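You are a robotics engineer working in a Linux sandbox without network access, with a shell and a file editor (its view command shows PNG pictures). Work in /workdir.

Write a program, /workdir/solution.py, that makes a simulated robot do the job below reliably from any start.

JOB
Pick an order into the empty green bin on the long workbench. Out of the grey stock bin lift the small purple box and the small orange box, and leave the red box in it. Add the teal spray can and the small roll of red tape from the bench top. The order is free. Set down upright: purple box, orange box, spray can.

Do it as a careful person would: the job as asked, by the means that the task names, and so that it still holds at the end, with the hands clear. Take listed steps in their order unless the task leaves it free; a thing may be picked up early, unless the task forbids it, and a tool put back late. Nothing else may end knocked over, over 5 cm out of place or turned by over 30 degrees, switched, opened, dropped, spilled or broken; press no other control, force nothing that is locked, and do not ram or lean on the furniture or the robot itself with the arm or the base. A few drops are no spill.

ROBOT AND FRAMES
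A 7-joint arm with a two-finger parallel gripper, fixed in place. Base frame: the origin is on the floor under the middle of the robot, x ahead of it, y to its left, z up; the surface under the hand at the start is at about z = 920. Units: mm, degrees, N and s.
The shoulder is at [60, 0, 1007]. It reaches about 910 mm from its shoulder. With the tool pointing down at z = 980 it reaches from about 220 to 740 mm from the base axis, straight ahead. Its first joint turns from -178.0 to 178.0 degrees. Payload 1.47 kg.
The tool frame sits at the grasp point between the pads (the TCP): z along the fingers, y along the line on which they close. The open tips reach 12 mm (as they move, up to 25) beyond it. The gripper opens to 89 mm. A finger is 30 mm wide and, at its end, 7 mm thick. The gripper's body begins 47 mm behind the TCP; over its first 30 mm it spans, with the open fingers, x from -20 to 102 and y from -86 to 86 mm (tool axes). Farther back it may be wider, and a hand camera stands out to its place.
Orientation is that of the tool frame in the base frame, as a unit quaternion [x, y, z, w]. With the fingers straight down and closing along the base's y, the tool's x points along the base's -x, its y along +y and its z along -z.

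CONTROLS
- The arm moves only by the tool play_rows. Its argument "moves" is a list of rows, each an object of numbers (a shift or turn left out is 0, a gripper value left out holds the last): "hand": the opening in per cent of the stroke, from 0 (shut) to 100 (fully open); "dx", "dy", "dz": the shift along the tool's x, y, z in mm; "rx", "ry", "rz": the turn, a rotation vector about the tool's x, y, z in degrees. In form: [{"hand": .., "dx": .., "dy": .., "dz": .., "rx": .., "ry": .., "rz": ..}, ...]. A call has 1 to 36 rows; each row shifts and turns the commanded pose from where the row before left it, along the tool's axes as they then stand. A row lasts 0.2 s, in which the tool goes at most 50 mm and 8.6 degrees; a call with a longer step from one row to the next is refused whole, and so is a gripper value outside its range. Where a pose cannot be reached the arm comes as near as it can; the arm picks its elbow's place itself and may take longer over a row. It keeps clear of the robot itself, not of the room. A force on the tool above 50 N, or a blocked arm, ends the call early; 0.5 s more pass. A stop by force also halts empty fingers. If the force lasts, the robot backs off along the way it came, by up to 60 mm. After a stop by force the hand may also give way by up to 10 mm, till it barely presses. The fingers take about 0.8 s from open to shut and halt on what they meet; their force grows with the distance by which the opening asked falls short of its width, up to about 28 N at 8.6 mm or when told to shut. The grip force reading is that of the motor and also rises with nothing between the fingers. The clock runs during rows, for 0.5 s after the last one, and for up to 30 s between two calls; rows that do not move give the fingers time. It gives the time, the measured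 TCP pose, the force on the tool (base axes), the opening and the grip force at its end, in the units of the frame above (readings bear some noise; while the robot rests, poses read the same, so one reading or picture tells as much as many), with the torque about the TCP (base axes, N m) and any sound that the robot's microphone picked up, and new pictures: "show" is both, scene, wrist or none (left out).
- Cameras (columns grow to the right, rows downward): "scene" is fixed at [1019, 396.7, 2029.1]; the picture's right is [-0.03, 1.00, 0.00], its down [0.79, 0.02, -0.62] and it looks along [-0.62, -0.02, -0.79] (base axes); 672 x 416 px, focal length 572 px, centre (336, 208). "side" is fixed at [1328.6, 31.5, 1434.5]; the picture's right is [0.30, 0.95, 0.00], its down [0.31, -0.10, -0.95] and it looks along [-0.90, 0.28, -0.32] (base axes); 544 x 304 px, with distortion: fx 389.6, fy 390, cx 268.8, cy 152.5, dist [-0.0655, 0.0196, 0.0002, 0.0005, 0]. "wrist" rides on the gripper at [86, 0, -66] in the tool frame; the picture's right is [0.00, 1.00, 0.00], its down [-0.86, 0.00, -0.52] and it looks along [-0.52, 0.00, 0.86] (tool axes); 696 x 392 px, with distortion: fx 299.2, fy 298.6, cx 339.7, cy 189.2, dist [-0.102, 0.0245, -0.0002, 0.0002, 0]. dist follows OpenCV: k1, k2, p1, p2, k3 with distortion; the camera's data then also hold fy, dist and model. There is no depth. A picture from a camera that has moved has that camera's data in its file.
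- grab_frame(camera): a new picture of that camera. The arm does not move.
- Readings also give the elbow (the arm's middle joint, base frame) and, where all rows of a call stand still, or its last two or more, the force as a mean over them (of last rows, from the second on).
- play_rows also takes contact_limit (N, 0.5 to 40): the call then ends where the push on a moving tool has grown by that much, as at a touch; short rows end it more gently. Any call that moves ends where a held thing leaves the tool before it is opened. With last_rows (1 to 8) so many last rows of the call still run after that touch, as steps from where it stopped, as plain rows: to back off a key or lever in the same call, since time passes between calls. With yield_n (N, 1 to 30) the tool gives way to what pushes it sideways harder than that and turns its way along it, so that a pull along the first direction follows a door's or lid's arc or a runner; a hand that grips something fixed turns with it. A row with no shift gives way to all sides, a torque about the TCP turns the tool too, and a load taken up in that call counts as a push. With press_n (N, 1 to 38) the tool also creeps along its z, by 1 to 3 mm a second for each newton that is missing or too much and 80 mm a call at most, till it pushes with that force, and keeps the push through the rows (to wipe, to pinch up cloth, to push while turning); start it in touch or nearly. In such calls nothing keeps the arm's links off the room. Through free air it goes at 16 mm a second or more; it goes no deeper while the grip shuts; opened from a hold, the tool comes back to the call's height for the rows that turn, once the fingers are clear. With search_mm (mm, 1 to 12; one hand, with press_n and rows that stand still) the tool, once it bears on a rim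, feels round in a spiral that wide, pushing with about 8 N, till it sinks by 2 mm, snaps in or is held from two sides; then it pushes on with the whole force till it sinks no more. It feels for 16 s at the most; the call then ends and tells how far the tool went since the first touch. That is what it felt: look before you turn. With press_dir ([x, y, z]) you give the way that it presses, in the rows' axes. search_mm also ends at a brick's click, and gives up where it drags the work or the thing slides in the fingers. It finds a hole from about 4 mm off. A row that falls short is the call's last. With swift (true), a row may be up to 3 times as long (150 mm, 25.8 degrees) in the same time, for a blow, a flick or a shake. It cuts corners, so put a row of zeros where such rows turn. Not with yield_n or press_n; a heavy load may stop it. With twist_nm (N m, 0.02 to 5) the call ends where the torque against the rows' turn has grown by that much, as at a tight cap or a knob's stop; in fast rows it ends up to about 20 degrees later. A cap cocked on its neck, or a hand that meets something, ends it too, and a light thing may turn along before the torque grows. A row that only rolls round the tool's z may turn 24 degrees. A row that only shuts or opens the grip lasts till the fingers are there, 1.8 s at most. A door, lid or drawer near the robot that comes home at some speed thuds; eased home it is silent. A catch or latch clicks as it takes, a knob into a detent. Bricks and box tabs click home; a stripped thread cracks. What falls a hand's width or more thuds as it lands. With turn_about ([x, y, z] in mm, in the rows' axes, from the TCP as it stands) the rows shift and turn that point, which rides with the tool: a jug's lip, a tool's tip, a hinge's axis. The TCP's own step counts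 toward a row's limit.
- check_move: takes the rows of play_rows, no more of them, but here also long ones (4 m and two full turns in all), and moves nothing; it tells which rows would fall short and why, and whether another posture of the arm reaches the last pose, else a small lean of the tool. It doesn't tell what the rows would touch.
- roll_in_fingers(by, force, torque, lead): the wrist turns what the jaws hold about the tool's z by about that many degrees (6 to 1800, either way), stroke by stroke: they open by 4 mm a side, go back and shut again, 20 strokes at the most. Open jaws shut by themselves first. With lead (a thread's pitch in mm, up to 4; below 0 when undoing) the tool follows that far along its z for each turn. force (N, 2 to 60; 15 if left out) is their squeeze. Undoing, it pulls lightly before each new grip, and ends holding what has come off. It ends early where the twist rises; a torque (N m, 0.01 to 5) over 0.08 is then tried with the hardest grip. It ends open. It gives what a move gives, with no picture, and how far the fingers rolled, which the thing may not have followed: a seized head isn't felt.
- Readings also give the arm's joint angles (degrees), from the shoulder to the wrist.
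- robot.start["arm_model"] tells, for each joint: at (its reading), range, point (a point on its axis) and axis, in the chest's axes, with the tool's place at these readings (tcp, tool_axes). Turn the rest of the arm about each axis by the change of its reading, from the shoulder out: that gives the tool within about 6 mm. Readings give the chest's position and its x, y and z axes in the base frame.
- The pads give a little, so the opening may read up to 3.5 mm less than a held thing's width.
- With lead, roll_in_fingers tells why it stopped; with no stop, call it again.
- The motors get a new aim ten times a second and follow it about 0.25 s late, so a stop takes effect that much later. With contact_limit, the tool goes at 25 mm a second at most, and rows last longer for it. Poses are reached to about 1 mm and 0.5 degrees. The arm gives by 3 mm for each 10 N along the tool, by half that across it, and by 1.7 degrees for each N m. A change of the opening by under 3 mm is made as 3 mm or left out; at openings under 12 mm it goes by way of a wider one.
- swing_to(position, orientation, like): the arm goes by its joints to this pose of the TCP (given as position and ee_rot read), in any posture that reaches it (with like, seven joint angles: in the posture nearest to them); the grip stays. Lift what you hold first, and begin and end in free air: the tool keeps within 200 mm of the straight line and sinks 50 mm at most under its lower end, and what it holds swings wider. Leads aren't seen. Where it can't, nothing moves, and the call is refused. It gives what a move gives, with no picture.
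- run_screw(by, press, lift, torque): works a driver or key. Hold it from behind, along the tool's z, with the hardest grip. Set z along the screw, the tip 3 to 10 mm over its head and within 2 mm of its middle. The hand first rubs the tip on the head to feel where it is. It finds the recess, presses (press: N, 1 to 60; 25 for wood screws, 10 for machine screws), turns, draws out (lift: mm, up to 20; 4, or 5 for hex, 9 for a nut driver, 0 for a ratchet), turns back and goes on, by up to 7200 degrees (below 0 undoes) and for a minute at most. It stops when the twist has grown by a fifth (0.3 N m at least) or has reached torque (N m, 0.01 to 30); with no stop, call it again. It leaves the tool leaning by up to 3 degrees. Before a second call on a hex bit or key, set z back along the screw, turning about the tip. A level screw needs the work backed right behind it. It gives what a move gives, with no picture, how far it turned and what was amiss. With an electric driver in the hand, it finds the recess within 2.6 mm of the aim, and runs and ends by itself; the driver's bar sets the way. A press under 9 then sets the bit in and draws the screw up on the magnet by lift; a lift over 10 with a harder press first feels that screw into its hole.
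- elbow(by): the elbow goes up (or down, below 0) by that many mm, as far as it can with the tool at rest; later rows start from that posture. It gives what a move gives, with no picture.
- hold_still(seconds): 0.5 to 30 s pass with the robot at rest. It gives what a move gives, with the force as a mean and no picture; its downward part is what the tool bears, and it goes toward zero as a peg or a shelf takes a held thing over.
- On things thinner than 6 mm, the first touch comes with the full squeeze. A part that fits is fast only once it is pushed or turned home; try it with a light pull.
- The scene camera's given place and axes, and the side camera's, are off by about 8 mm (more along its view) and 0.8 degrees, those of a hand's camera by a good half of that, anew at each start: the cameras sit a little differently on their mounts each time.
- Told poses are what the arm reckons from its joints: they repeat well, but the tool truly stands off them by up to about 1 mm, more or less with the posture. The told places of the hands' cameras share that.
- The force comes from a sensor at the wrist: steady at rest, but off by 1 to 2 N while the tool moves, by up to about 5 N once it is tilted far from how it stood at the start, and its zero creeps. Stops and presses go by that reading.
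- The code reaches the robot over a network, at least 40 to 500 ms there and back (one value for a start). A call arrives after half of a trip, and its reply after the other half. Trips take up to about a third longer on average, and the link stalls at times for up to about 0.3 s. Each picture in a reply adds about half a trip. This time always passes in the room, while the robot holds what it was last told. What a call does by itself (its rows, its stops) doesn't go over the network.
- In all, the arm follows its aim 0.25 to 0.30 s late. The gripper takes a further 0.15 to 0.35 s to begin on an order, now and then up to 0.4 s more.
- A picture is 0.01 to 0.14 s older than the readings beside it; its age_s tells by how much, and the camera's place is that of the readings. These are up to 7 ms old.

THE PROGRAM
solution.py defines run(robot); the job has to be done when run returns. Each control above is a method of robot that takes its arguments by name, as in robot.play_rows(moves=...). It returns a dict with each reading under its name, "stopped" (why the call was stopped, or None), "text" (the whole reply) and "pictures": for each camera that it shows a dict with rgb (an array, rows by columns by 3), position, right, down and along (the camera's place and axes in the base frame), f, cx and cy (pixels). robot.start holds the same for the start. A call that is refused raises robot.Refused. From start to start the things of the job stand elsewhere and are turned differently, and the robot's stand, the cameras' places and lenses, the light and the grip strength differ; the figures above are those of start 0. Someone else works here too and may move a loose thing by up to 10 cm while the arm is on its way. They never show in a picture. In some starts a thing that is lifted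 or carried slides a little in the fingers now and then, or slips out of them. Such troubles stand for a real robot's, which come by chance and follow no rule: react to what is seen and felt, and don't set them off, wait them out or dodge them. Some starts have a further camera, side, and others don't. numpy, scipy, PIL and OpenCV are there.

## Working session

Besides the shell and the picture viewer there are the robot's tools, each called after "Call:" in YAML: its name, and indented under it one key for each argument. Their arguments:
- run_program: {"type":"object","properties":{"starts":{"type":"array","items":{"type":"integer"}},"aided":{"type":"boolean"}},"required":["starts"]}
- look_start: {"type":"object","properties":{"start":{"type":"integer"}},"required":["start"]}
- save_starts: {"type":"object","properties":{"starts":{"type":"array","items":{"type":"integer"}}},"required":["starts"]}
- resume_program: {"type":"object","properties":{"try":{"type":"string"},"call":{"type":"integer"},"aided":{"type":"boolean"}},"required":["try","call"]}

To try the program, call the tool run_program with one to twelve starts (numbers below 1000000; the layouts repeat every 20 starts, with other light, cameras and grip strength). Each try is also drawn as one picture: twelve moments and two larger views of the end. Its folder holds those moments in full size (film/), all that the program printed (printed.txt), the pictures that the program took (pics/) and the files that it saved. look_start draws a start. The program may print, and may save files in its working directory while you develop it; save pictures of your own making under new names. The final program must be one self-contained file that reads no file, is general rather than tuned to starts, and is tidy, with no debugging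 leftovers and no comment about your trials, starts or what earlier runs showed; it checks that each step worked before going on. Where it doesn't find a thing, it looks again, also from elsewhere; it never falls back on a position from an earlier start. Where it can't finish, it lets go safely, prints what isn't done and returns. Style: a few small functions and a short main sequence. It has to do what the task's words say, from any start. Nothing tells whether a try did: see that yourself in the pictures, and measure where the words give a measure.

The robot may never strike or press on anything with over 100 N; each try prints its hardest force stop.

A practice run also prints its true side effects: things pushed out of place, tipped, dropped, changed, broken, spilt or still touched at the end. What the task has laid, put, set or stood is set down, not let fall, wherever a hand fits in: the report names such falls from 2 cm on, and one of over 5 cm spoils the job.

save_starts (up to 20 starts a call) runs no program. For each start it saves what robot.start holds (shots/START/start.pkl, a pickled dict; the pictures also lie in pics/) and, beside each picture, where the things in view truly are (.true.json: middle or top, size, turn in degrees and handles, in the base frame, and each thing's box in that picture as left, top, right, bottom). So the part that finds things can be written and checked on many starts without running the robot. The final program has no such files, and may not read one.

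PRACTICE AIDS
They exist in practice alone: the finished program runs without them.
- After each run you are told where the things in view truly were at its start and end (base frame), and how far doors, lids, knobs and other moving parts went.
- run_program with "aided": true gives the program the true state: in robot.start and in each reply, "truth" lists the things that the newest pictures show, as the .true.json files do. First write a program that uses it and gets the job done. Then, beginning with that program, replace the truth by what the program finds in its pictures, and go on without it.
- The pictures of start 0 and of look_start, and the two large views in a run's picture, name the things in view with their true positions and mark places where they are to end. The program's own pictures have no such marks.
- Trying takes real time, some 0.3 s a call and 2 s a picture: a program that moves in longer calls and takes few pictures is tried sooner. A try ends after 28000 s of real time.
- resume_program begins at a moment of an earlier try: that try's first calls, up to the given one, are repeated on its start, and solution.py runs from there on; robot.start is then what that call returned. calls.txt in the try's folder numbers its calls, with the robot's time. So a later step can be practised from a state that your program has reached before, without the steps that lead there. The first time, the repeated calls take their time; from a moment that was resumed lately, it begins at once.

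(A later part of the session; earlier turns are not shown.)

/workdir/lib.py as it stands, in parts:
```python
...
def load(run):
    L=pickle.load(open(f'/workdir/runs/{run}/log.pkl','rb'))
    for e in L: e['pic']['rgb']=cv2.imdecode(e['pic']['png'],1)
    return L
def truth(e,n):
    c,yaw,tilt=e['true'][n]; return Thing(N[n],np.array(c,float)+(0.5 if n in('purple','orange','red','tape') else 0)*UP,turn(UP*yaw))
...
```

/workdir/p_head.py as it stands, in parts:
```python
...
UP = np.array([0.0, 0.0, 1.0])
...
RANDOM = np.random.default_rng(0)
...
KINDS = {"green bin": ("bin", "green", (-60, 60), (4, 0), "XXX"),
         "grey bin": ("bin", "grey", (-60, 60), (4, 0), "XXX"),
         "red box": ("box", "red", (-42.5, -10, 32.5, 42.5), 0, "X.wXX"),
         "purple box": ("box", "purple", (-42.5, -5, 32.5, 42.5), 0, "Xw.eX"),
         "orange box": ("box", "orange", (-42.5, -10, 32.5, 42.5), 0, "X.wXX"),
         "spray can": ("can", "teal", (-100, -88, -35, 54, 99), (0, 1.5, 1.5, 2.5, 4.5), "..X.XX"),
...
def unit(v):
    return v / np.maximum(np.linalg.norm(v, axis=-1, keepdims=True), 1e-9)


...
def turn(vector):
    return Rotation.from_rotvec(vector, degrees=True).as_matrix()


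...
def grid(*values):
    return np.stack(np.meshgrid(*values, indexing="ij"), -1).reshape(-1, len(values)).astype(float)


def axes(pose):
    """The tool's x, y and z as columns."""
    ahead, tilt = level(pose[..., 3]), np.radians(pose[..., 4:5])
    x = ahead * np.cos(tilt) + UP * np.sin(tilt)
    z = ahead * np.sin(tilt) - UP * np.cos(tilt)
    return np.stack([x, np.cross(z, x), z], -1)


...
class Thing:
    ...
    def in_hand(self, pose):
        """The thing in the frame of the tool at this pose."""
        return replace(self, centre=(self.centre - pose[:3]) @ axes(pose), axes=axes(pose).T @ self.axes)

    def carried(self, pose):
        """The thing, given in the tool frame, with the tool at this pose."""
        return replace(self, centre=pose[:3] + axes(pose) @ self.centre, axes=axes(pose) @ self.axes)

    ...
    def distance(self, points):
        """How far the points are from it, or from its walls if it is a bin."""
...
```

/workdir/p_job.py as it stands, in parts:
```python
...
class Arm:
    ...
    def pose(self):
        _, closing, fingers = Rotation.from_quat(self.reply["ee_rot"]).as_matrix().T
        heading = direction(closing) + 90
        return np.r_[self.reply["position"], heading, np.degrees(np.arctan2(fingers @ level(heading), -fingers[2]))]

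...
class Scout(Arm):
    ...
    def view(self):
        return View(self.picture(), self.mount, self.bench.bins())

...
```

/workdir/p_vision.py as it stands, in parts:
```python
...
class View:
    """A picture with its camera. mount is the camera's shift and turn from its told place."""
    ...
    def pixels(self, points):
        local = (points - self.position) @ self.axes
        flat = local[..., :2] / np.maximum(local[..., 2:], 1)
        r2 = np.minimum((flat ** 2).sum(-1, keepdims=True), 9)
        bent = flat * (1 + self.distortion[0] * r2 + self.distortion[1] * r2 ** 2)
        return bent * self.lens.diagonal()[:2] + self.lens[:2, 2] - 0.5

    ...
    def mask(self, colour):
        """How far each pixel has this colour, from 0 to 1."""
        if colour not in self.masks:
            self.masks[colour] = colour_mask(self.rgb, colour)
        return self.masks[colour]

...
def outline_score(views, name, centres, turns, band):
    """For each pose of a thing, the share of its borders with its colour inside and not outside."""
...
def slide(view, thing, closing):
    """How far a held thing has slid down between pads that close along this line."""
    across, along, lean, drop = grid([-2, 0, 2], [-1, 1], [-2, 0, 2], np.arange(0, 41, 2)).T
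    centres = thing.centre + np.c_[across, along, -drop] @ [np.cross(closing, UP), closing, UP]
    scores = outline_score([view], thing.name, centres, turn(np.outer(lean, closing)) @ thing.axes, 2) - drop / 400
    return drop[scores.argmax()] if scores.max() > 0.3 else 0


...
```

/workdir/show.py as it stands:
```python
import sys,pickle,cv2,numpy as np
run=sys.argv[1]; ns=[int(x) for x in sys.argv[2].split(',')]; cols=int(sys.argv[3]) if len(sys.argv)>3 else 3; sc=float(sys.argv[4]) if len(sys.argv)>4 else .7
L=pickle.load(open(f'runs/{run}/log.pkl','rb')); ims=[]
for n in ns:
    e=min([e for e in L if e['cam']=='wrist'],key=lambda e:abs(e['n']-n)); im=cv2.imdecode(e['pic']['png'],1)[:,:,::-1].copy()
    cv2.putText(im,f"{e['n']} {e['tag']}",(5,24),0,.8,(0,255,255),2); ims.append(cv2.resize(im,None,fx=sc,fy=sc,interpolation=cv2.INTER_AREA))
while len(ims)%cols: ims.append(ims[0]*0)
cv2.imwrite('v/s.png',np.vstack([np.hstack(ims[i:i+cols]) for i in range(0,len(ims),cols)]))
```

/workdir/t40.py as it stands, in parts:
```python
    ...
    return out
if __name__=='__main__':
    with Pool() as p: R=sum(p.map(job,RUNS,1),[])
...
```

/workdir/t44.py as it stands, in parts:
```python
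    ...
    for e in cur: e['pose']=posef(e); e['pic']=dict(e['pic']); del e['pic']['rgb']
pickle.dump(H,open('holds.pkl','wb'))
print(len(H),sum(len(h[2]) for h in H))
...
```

```bash
cd /workdir; export OMP_NUM_THREADS=1; cat > t45.py <<'E'
from lib import *
H=pickle.load(open('holds.pkl','rb'))
def marks(view,colour):
    grey=np.log(cv2.GaussianBlur(view.rgb.mean(2).astype(np.float32),(0,0),1.5)+15)
    return grey-cv2.GaussianBlur(grey,(0,0),8), cv2.GaussianBlur(view.mask(colour),(0,0),2)
def slid(before,after,thing,pose,W=1.,pen=400):
    colour=KINDS[thing.name][1]
    rays=before.rays(grid(np.arange(0,696,5),np.arange(0,392,5)))
    points=before.position+rays[:,None]*np.arange(30,280,2.)[:,None]
    near=thing.distance(points)<2
    points=points[np.arange(len(rays)),near.argmax(1)][near.any(1)]
    points=points[::len(points)//1200+1]
    A,B=marks(before,colour),marks(after,colour)
    def sample(ims,p):
        px=np.moveaxis(before.pixels(p),-1,0)[::-1]
        v=np.array([ndimage.map_coordinates(im,px,order=1,mode='nearest') for im in ims])
        return unit(v-v.mean(-1,keepdims=True))
    ref=sample(A,points[None]); R=axes(pose)
    best=np.zeros((1,3)); spread=np.array([10,12,5.])
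    for _ in range(10):
        c=np.r_[best,best[RANDOM.integers(len(best),size=100)]+RANDOM.normal(size=(100,3))*spread]
        T=turn(np.outer(c[:,2],R[:,1])); S=pose[:3]+c[:,:2]@R[:,[0,2]].T
        s=(sample(B,(points-pose[:3])@T.swapaxes(1,2)+S[:,None])*ref).sum(-1)
        tot=(s[0]+W*s[1])/(1+W)-np.linalg.norm(c,axis=1)/pen
        k=np.argsort(-tot)[:6]; best=c[k]; spread=spread*0.7
    k=k[0]
    return replace(thing,centre=S[k]+T[k]@(thing.centre-pose[:3]),axes=T[k]@thing.axes),best[0],s[:,k]
def tr(e,n):
    c,yaw,tilt=e['true'][n]; t=truth(e,n)
    if tilt>60:
        if n!='can': return None
        y=axes(e['pose'])[:,1]; ax=np.cross(y,UP); d=(t.centre-e['p'])@ax
        if abs(d)<20: return None
        ax=-ax*np.sign(d); t=replace(t,axes=np.array([y,np.cross(ax,y),ax]).T)
    return t
if __name__=='__main__':
  E=[];t0=time.time()
  for run,n,cur in H:
    for e in cur: e['pic']['rgb']=cv2.imdecode(e['pic']['png'],1)
    e0=cur[0]; t=tr(e0,n)
    if t is None or e0['mount'] is None: continue
    t=replace(t,centre=t.centre+RANDOM.normal(size=3)*[1.2,1.2,.5]); off=t.in_hand(e0['pose']).centre-truth(e0,n).in_hand(e0['pose']).centre
    v0=View(e0['pic'],e0['mount'])
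    for e in cur[1:]:
        v=View(e['pic'],e['mount']); true=truth(e,n).in_hand(e['pose']).centre+off
        s,c,sc=slid(v0,v,t,e0['pose']); err=s.in_hand(e0['pose']).centre-true
        now=t.in_hand(e0['pose']).carried(e['pose']); d=slide(v,now,axes(e['pose'])[:,1]); old=replace(now,centre=now.centre-d*UP).in_hand(e['pose']).centre-true
        E.append((np.linalg.norm(err),np.linalg.norm(old)))
        if max(E[-1])>3.5 or min(sc)<0.4: print(run,n,e['n'],'new',err,c,(sc*100).round(),'old',old,'tilt',e['true'][n][2])
  E=np.array(E); print(len(E),E.mean(0),np.percentile(E,95,axis=0),E.max(0),(time.time()-t0)/len(E))
E
python t45.py
```

```text
019_start22 tape 86 new [-1.9 -0.5  2.5] [-1.7  1.5 -1. ] [24. 90.] old [ 0.1 -0.5  1. ] tilt 1
019_start22 purple 149 new [0.7 0.1 0.6] [0.3 3.  0.7] [ 69. 100.] old [0.3 0.1 3.6] tilt 0
019_start22 can 364 new [-0.1 -0.4 -7.5] [-2.8 -3.7 -4. ] [41. 89.] old [-2.6 -0.4  0.8] tilt 6
019_start22 can 368 new [ 0.7 -0.5  0.7] [-2.9  1.2  0.8] [29. 90.] old [-2.3 -0.5  0.8] tilt 8
019_start22 can 370 new [ 0.2 -0.5 -7.1] [-2.5 -3.  -3.4] [39. 90.] old [-2.7 -0.5 -0. ] tilt 7
019_start22 can 374 new [0.2 0.3 1.2] [-3.   1.7  1.1] [26. 90.] old [-2.3  0.3  1.5] tilt 17
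019_start22 can 376 new [ 0.2 -0.3 -6.4] [-2.7 -2.8 -3.2] [37. 91.] old [-2.2 -0.3  1.4] tilt 17
019_start22 can 380 new [ 0.6 -0.3  2. ] [-3.   2.2  1.8] [30. 90.] old [-2.2 -0.3  0.7] tilt 11
019_start22 can 382 new [-0.2  0.3  1.8] [-3.1  2.   1.7] [34. 89.] old [-2.9  0.3  0.8] tilt 10
019_start22 can 422 new [ 0.4 -0.   0.7] [0.1 0.3 0.2] [52. 91.] old [-3.7 -0.   0.8] tilt 2
019_start22 can 427 new [ 0.2 -0.5 -0.4] [-0.3  0.1 -0.1] [35. 89.] old [-3.3 -0.5  0.8] tilt 7
019_start22 can 434 new [-0.2  0.2  0.6] [-0.1  0.7  0.5] [37. 89.] old [-3.9  0.2  1.2] tilt 13
019_start23 tape 122 new [-2.8  0.5  2.5] [-2.6  1.9 -1.7] [27. 89.] old [0.2 0.5 0.5] tilt 0
019_start23 can 395 new [0.3 0.3 0.6] [-0.4  0.6  2. ] [57. 98.] old [-2.4  0.3  3.2] tilt 1
019_start23 can 399 new [-0.1 -0.1  0.9] [-0.6  1.   3.5] [48. 95.] old [-3.7 -0.1  0.8] tilt 2
019_start26 tape 105 new [-0.3 -0.   0.6] [-0.4  0.4 -0.3] [30. 83.] old [ 0.1 -0.   0.2] tilt 2
019_start35 tape 87 new [-0.3  0.6  0.9] [-0.6  0.6 -0.6] [33. 81.] old [0.5 0.6 0.3] tilt 2
019_start39 purple 208 new [ 1.2 -0.9 -0. ] [ 0.1  0.1 -0.1] [78. 98.] old [ 1.2 -0.9  3.9] tilt 1
019_start39 can 299 new [ 1.3 -0.7  0.3] [0.  0.1 0.2] [90. 99.] old [-0.4 -0.7  3.9] tilt 0
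019_start43 purple 216 new [0.6 0.3 0.7] [-0.4  4.4  0.4] [70. 99.] old [0.6 0.3 6.3] tilt 1
021_start21 tape 89 new [-8.7 -0.2  1.3] [-8.4  1.2 -0.8] [9. 0.] old [-0.3 -0.2  2.1] tilt 0
021_start22 tape 87 new [-3.1 -0.7  2.4] [-2.8  2.6 -3.3] [25. 88.] old [ 0.5 -0.7  1.9] tilt 0
021_start22 can 202 new [ 2.2 -0.1  0.3] [2.1 2.  2.8] [49. 73.] old [ 0.1 -0.1 -3.8] tilt 3
021_start23 tape 91 new [-3.7  0.4  2.6] [-2.9  2.6 -3.1] [24. 90.] old [-0.   0.4  2. ] tilt 0
021_start26 tape 91 new [-2.9 -0.1  2. ] [-1.5  1.5 -1.5] [26. 62.] old [-1.  -0.1  0.5] tilt 0
021_start39 tape 100 new [ 7.2  0.2 -7.3] [ 6.6 -7.5  3.7] [12.  0.] old [-0.6  0.2  0.4] tilt 0
021_start39 purple 132 new [ 0.2 -0.6  0.6] [-0.2  2.6  0.2] [75. 98.] old [ 0.3 -0.6  4. ] tilt 0
021_start39 purple 135 new [ 1.9 -1.7 -0.4] [-0.   2.5  0.2] [79. 98.] old [ 1.9 -1.7  3.1] tilt 0
021_start39 orange 167 new [ 0.7 -0.2 -0.9] [-0.1  0.1 -0.1] [74. 89.] old [-0.6 -0.2  4.8] tilt 0
021_start43 tape 104 new [ 1.6 -0.3  0.6] [1.5 0.6 1.5] [12.  0.] old [-0.3 -0.3 -0. ] tilt 0
022_start20 tape 90 new [-2.6 -0.4  2.4] [-1.4  5.5 -0.7] [34. 79.] old [-0.7 -0.4  0.9] tilt 1
022_start24 tape 91 new [-0.2 -0.7 -0.2] [-0.2  0.2 -0.1] [25. 73.] old [-0.  -0.7 -0.4] tilt 0
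022_start24 tape 228 new [ 0.5  0.3 -0.1] [ 0.1 -0.   0.2] [68. 17.] old [ 0.4  0.3 -0. ] tilt 0
022_start25 purple 124 new [ 0.1 -0.4  0.1] [-0.2  0.2  0.1] [74. 98.] old [ 0.1 -0.4  3.9] tilt 1
022_start27 tape 91 new [-3.  -0.5  2. ] [-2.4  2.  -1.8] [15. 89.] old [-0.1 -0.5  0. ] tilt 1
022_start28 tape 91 new [-2.4  1.1  1.5] [-1.2  1.3 -1.6] [23. 91.] old [-0.8  1.1  4.2] tilt 0
022_start28 orange 155 new [-0.4 -0.2  0.7] [-0.3  0.7  0.5] [59. 88.] old [-1.1 -0.2  3.9] tilt 0
022_start29 tape 103 new [-0.2  0.3 -0.1] [0.  0.1 0.1] [10. 92.] old [-0.3  0.3 -0.2] tilt 0
022_start29 can 198 new [ 0.1 -0.7  0.1] [0. 0. 0.] [66. 99.] old [ 0.1 -0.7  4.1] tilt 1
022_start30 tape 105 new [-4.1 -0.2 -2.2] [-4.2 -2.1  0.5] [7. 0.] old [-0.2 -0.2  1.9] tilt 0
022_start30 purple 167 new [ 0.8 -0.8  0.4] [-0.3  0.7  0.3] [69. 99.] old [ 1.  -0.8  3.7] tilt 0
022_start31 tape 92 new [-0.1  0.1  1.4] [-0.2  0.6 -0. ] [13. 82.] old [0.1 0.1 0.8] tilt 0
022_start32 tape 93 new [-3.2 -0.6  1.5] [-2.5  2.3 -2.8] [20. 88.] old [ 0.1 -0.6  1.1] tilt 0
022_start46 tape 92 new [-3.3 -0.8  3. ] [-2.3  2.3 -1.8] [39. 66.] old [-0.4 -0.8  0.6] tilt 0
022_start46 can 192 new [ 0.   0.5 -0.5] [ 0.2 -0.  -0.6] [81. 39.] old [-1.5  0.5  1.2] tilt 0
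025_start23 can 289 new [0.2 0.1 1.6] [-0.2  0.8  4.1] [43. 95.] old [-4.7  0.1  1.6] tilt 5
026_start22 tape 141 new [-8.5  0.5 -3.4] [-10.6  -3.9   8.5] [13.  0.] old [-0.1  0.5  0.4] tilt 0
026_start22 orange 204 new [13.2 -0.6 -6.6] [13.7  5.7 -6.6] [ 0. 90.] old [ 0.3 -0.6  2.1] tilt 1
026_start22 orange 208 new [  4.6  -0.9 -11.6] [  6.1   1.3 -16.6] [ 6. 92.] old [ 0.7 -0.9  2.1] tilt 0
026_start22 orange 210 new [18.9 -1.2  0.4] [18.3 11.9  0.9] [ 3. 91.] old [ 0.3 -1.2  0.5] tilt 1
026_start22 orange 214 new [ 8.4 -0.8 -7.4] [  9.1   5.4 -11.4] [ 2. 92.] old [ 0.8 -0.8  1.8] tilt 1
026_start22 orange 216 new [ 9.4 -0.6 -8.4] [ 10.7   4.3 -13.1] [ 5. 89.] old [ 0.2 -0.6  0.1] tilt 0
026_start22 orange 221 new [ 7.1 -0.4 -5.8] [  8.    6.4 -11. ] [ 2. 90.] old [ 0.5 -0.4  2.4] tilt 1
026_start22 orange 225 new [ 7.4 -0.3 -8.7] [  8.5   4.  -11.1] [11. 88.] old [ 0.4 -0.3  1.9] tilt 0
026_start22 orange 227 new [ 6.5 -0.2 -6.8] [  7.4   5.4 -11.5] [ 3. 90.] old [ 0.6 -0.2  2.5] tilt 0
026_start22 orange 231 new [12.3 -0.3 -5.9] [12.5  6.7 -5.5] [ 7. 88.] old [ 0.5 -0.3  1.6] tilt 1
026_start22 orange 233 new [ 6.3 -0.4 -5.5] [  7.2   6.5 -10.6] [ 3. 89.] old [ 0.5 -0.4  0.6] tilt 1
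026_start22 orange 238 new [ 8.1 -0.6 -7.8] [ 9.  10.8 -8.6] [ 6. 89.] old [ 0.1 -0.6  3.9] tilt 1
026_start22 orange 275 new [12.9 -0.1 -2.6] [13.1  3.  -5.7] [ 5. 87.] old [ 0.6 -0.1  0.8] tilt 1
026_start22 orange 279 new [ 4.7 -0.1  0.5] [ 5.6  6.2 -8.6] [ 6. 86.] old [ 0.2 -0.1  1. ] tilt 1
026_start22 orange 281 new [ 8.1 -0.4 -7.5] [  9.3  -1.6 -12.1] [ 5. 87.] old [ 0.2 -0.4  1.1] tilt 1
026_start22 orange 285 new [11.3  0.3  3.8] [11.9  8.6 -5.1] [ 3. 89.] old [0.  0.3 1.6] tilt 3
026_start22 orange 287 new [12.1 -0.3 -3.1] [12.4  8.2 -6.7] [ 3. 88.] old [ 0.5 -0.3  1.2] tilt 2
026_start22 orange 292 new [ 8.  -0.7 -5.3] [  8.9   6.  -12.5] [ 3. 89.] old [ 0.7 -0.7  1.7] tilt 3
026_start22 orange 296 new [10.3 -0.4  1.8] [10.5 12.2 -6. ] [ 8. 89.] old [ 0.5 -0.4  2. ] tilt 2
026_start22 orange 298 new [11.2 -0.4 -0.5] [12.   9.6 -6.6] [ 4. 89.] old [ 0.1 -0.4  2.4] tilt 2
026_start22 orange 302 new [ 9.7 -0.4  1.8] [10.4 12.7 -5.2] [ 8. 88.] old [-0.  -0.4  1.5] tilt 1
026_start22 orange 304 new [11.1 -0.3 -1. ] [11.8  9.5 -6.4] [ 4. 89.] old [ 0.2 -0.3  2. ] tilt 1
026_start22 orange 310 new [12.3 -0.5 -2.9] [12.8  7.9 -5.6] [ 3. 93.] old [ 0.3 -0.5  3.7] tilt 1
027_start34 tape 91 new [0.  0.2 0.6] [-0.5  0.5 -0.4] [ 29. 100.] old [0.7 0.2 0.1] tilt 1
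027_start47 tape 134 new [-0.5 -0.7 -0.8] [-0.6  0.4 -1.8] [19. 94.] old [ 0.4 -0.7 -1.1] tilt 0
030_start201 orange 140 new [0.1 1.  1.3] [-0.5  1.8  1.2] [46. 87.] old [-0.1  1.   3.5] tilt 0
030_start201 can 172 new [-11.2   0.1  -2. ] [-2.2 -0.4 -2. ] [50. 89.] old [-7.4  0.1  1. ] tilt 8
030_start201 can 176 new [-13.6   0.6  -2. ] [-2.3 -0.4 -2.9] [53. 88.] old [-8.1  0.6 -0.6] tilt 10
030_start201 can 178 new [-12.4   0.1  -3. ] [-2.5 -0.4 -2.5] [50. 87.] old [-7.2  0.1 -1.7] tilt 9
030_start201 can 182 new [-12.2   0.7  -1.4] [-2.2 -0.4 -2.5] [52. 87.] old [-15.4   0.7  28.7] tilt 10
030_start201 can 184 new [-12.3   0.4  -1.3] [-2.5 -0.5 -2.5] [50. 87.] old [-7.6  0.4  2. ] tilt 9
030_start201 can 188 new [-12.8   0.3  -1.9] [-2.5 -0.4 -2.1] [40. 85.] old [-9.   0.3  3.1] tilt 9
030_start201 can 190 new [-11.8   0.8  -2.1] [-2.3 -0.3 -1.8] [39. 86.] old [-8.6  0.8  2.6] tilt 9
030_start201 can 194 new [-13.5   0.9  -1.7] [-2.6 -0.5 -2.5] [40. 84.] old [-8.3  0.9 -0.4] tilt 9
030_start201 can 196 new [-13.3   0.2  -2.8] [-2.5 -0.3 -2.7] [37. 85.] old [-8.9  0.2  2.3] tilt 9
030_start201 can 201 new [-12.2   1.2  -1.8] [-2.5 -0.3 -2.1] [41. 82.] old [-8.   1.2  1.1] tilt 9
030_start201 can 205 new [-11.7   0.4  -2.1] [-2.3 -0.3 -1.7] [36. 88.] old [-8.6  0.4  2.6] tilt 9
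030_start203 tape 93 new [-1.5  0.9  0.1] [-1.3  0.9 -0.7] [18. 94.] old [-0.1  0.9 -0.8] tilt 1
030_start207 tape 92 new [-0.8  0.4  1.4] [-1.   0.7 -0.3] [28. 87.] old [0.3 0.4 0.7] tilt 1
030_start207 can 216 new [-0.2  0.3  0.2] [-0.1  0.3  0. ] [82. 99.] old [-1.7  0.3  5.7] tilt 0
169 [3.7 2.6] [12.7  7.7] [19.  32.6] 0.2825776049371302
```

```bash
cd /workdir; export OMP_NUM_THREADS=1; python show.py 030_start201 167,172,176 3 .7; cat > t46.py <<'E'
from t45 import *
def slide2(view,thing,pose,band,pl,pd=400):
    closing=axes(pose)[:,1]
    across,along,lean,drop=grid([-2,0,2],[-1,1],np.arange(-12,13,3),np.arange(0,41,2)).T
    T=turn(np.outer(lean,closing))
    centres=pose[:3]+T@(thing.centre-pose[:3])+np.c_[across,along,-drop]@[np.cross(closing,UP),closing,UP]
    scores=outline_score([view],thing.name,centres,T@thing.axes,band)-drop/pd-abs(lean)/pl
    k=scores.argmax()
    return (drop[k],lean[k],scores[k]) if scores.max()>0.3 else (0,0,scores[k])
res={}
for run,n,cur in H:
    for e in cur: e['pic']['rgb']=cv2.imdecode(e['pic']['png'],1)
    e0=cur[0]; t=tr(e0,n)
    if t is None or e0['mount'] is None or run=='019_start22' and n=='can': continue
    t=replace(t,centre=t.centre+RANDOM.normal(size=3)*[1.2,1.2,.5])
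    for e in cur:
        v=View(e['pic'],e['mount']); now=t.in_hand(e0['pose']).carried(e['pose']); td=truth(e0,n).in_hand(e0['pose']).carried(e['pose']).centre[2]-truth(e,n).centre[2]
        r={'old':(slide(v,now,axes(e['pose'])[:,1]),0,0)}
        for band in (2,4):
            for pl in (100,200): r[band,pl]=slide2(v,now,e['pose'],band,pl)
        for k,x in r.items(): res.setdefault((k,n),[]).append((x[0]-td,abs(x[1])-e['true'][n][2]%90*(e['true'][n][2]<60)))
        if run=='030_start201' and n=='can': print(e['n'],round(td,1),e['true'][n][2],{k:np.round(x,2).tolist() for k,x in r.items()})
for k,x in sorted(res.items(),key=lambda kv:(kv[0][1],str(kv[0][0]))): x=np.array(x); print(k,len(x),'drop err',np.percentile(x[:,0],[0,5,50,95,100]),'lean err',np.percentile(x[:,1],[0,5,50,95,100]))
E
python t46.py
```

```text
167 0.0 0 {'old': [2.0, 0.0, 0.0], (2, 100): [2.0, 0.0, 0.35], (2, 200): [4.0, -12.0, 0.38], (4, 100): [6.0, 0.0, 0.49], (4, 200): [6.0, 3.0, 0.49]}
172 -0.9 8 {'old': [4.0, 0.0, 0.0], (2, 100): [2.0, 9.0, 0.47], (2, 200): [2.0, 9.0, 0.51], (4, 100): [2.0, 9.0, 0.69], (4, 200): [2.0, 9.0, 0.73]}
176 -1.6 10 {'old': [4.0, 0.0, 0.0], (2, 100): [0.0, 9.0, 0.46], (2, 200): [0.0, 9.0, 0.51], (4, 100): [2.0, 9.0, 0.68], (4, 200): [2.0, 9.0, 0.73]}
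178 -0.2 9 {'old': [4.0, 0.0, 0.0], (2, 100): [2.0, 9.0, 0.47], (2, 200): [2.0, 9.0, 0.51], (4, 100): [0.0, 9.0, 0.69], (4, 200): [0.0, 9.0, 0.73]}
182 -1.8 10 {'old': [4.0, 0.0, 0.0], (2, 100): [0.0, 9.0, 0.48], (2, 200): [0.0, 9.0, 0.52], (4, 100): [4.0, 9.0, 0.67], (4, 200): [4.0, 9.0, 0.72]}
184 -1.9 9 {'old': [2.0, 0.0, 0.0], (2, 100): [0.0, 9.0, 0.49], (2, 200): [0.0, 9.0, 0.53], (4, 100): [0.0, 9.0, 0.68], (4, 200): [0.0, 9.0, 0.73]}
188 -1.3 9 {'old': [4.0, 0.0, 0.0], (2, 100): [0.0, 9.0, 0.47], (2, 200): [0.0, 9.0, 0.52], (4, 100): [0.0, 9.0, 0.69], (4, 200): [0.0, 9.0, 0.74]}
190 -0.8 9 {'old': [4.0, 0.0, 0.0], (2, 100): [2.0, 9.0, 0.49], (2, 200): [2.0, 9.0, 0.53], (4, 100): [0.0, 9.0, 0.69], (4, 200): [0.0, 9.0, 0.73]}
194 -1.8 9 {'old': [2.0, 0.0, 0.0], (2, 100): [0.0, 9.0, 0.47], (2, 200): [0.0, 9.0, 0.52], (4, 100): [0.0, 9.0, 0.69], (4, 200): [0.0, 9.0, 0.74]}
196 -0.5 9 {'old': [4.0, 0.0, 0.0], (2, 100): [0.0, 9.0, 0.48], (2, 200): [0.0, 9.0, 0.53], (4, 100): [0.0, 9.0, 0.68], (4, 200): [0.0, 9.0, 0.72]}
201 -1.1 9 {'old': [4.0, 0.0, 0.0], (2, 100): [0.0, 9.0, 0.5], (2, 200): [0.0, 9.0, 0.54], (4, 100): [0.0, 9.0, 0.67], (4, 200): [0.0, 9.0, 0.71]}
205 -0.7 9 {'old': [2.0, 0.0, 0.0], (2, 100): [2.0, 9.0, 0.46], (2, 200): [2.0, 9.0, 0.51], (4, 100): [0.0, 9.0, 0.69], (4, 200): [0.0, 9.0, 0.74]}
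266 0.0 90 {'old': [0.0, 0.0, 0.0], (2, 100): [0.0, 12.0, 0.6], (2, 200): [0.0, 12.0, 0.66], (4, 100): [0.0, 9.0, 0.78], (4, 200): [0.0, 9.0, 0.83]}
271 0.5 0 {'old': [0.0, 0.0, 0.0], (2, 100): [0.0, 9.0, 0.63], (2, 200): [0.0, 9.0, 0.67], (4, 100): [0.0, 6.0, 0.78], (4, 200): [0.0, 9.0, 0.82]}
((2, 100), 'can') 71 drop err [-2.6 -0.6  1.6  5.9  8. ] lean err [-1. -1.  0.  9. 12.]
((2, 200), 'can') 71 drop err [-2.6 -0.6  1.6  5.9  8. ] lean err [-1. -1.  0. 12. 12.]
((4, 100), 'can') 71 drop err [-2.6 -0.4  1.9  7.2 15.9] lean err [-1.  -1.   0.  11.5 12. ]
((4, 200), 'can') 71 drop err [-2.6 -0.2  1.9  8.  10. ] lean err [-1. -1.  0. 12. 12.]
('old', 'can') 71 drop err [-1.9 -0.5  2.   6.   8. ] lean err [-10.  -9.   0.   0.   0.]
((2, 100), 'orange') 78 drop err [-5.4 -1.9  2.   4.2  6. ] lean err [-4. -3.  0.  3.  3.]
((2, 200), 'orange') 78 drop err [-5.4 -1.9  2.   4.   6. ] lean err [-4.  -2.1  0.   3.   3. ]
((4, 100), 'orange') 78 drop err [-1.1 -0.   2.   5.3  8. ] lean err [-6. -3.  0.  0. 11.]
((4, 200), 'orange') 78 drop err [-1.1  0.   2.   6.   8. ] lean err [-6.  -3.   0.   2.1 11. ]
('old', 'orange') 78 drop err [-4.4 -3.4  2.   4.   6. ] lean err [-6.  -3.  -0.5  0.   0. ]
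((2, 100), 'purple') 61 drop err [-0.5  0.   2.   4.   4.5] lean err [-2. -1.  0.  0.  3.]
((2, 200), 'purple') 61 drop err [-0.5  0.   2.   4.   4.5] lean err [-2. -1.  0.  0.  3.]
((4, 100), 'purple') 61 drop err [-0.6  0.   2.5  6.   6.3] lean err [-2. -1.  0.  0.  0.]
((4, 200), 'purple') 61 drop err [-0.6  0.   2.5  6.   6. ] lean err [-2. -1.  0.  0.  3.]
('old', 'purple') 61 drop err [-0.5  0.   2.   4.   6. ] lean err [-2. -1.  0.  0.  0.]
((2, 100), 'tape') 60 drop err [-1.1 -0.4  0.   2.   5.3] lean err [-2.  -1.   0.   0.1  3. ]
((2, 200), 'tape') 60 drop err [-1.1 -0.4  0.   2.   5.3] lean err [-2.  -1.   0.   3.1  9. ]
((4, 100), 'tape') 60 drop err [-1.1 -0.4  0.   2.2  7.3] lean err [-2. -1.  0.  0.  6.]
((4, 200), 'tape') 60 drop err [-1.1 -0.4  0.   2.2  7.3] lean err [-2. -1.  0.  3.  9.]
('old', 'tape') 60 drop err [-0.8 -0.1  0.1  2.1  5.3] lean err [-2. -1.  0.  0.  0.]
```

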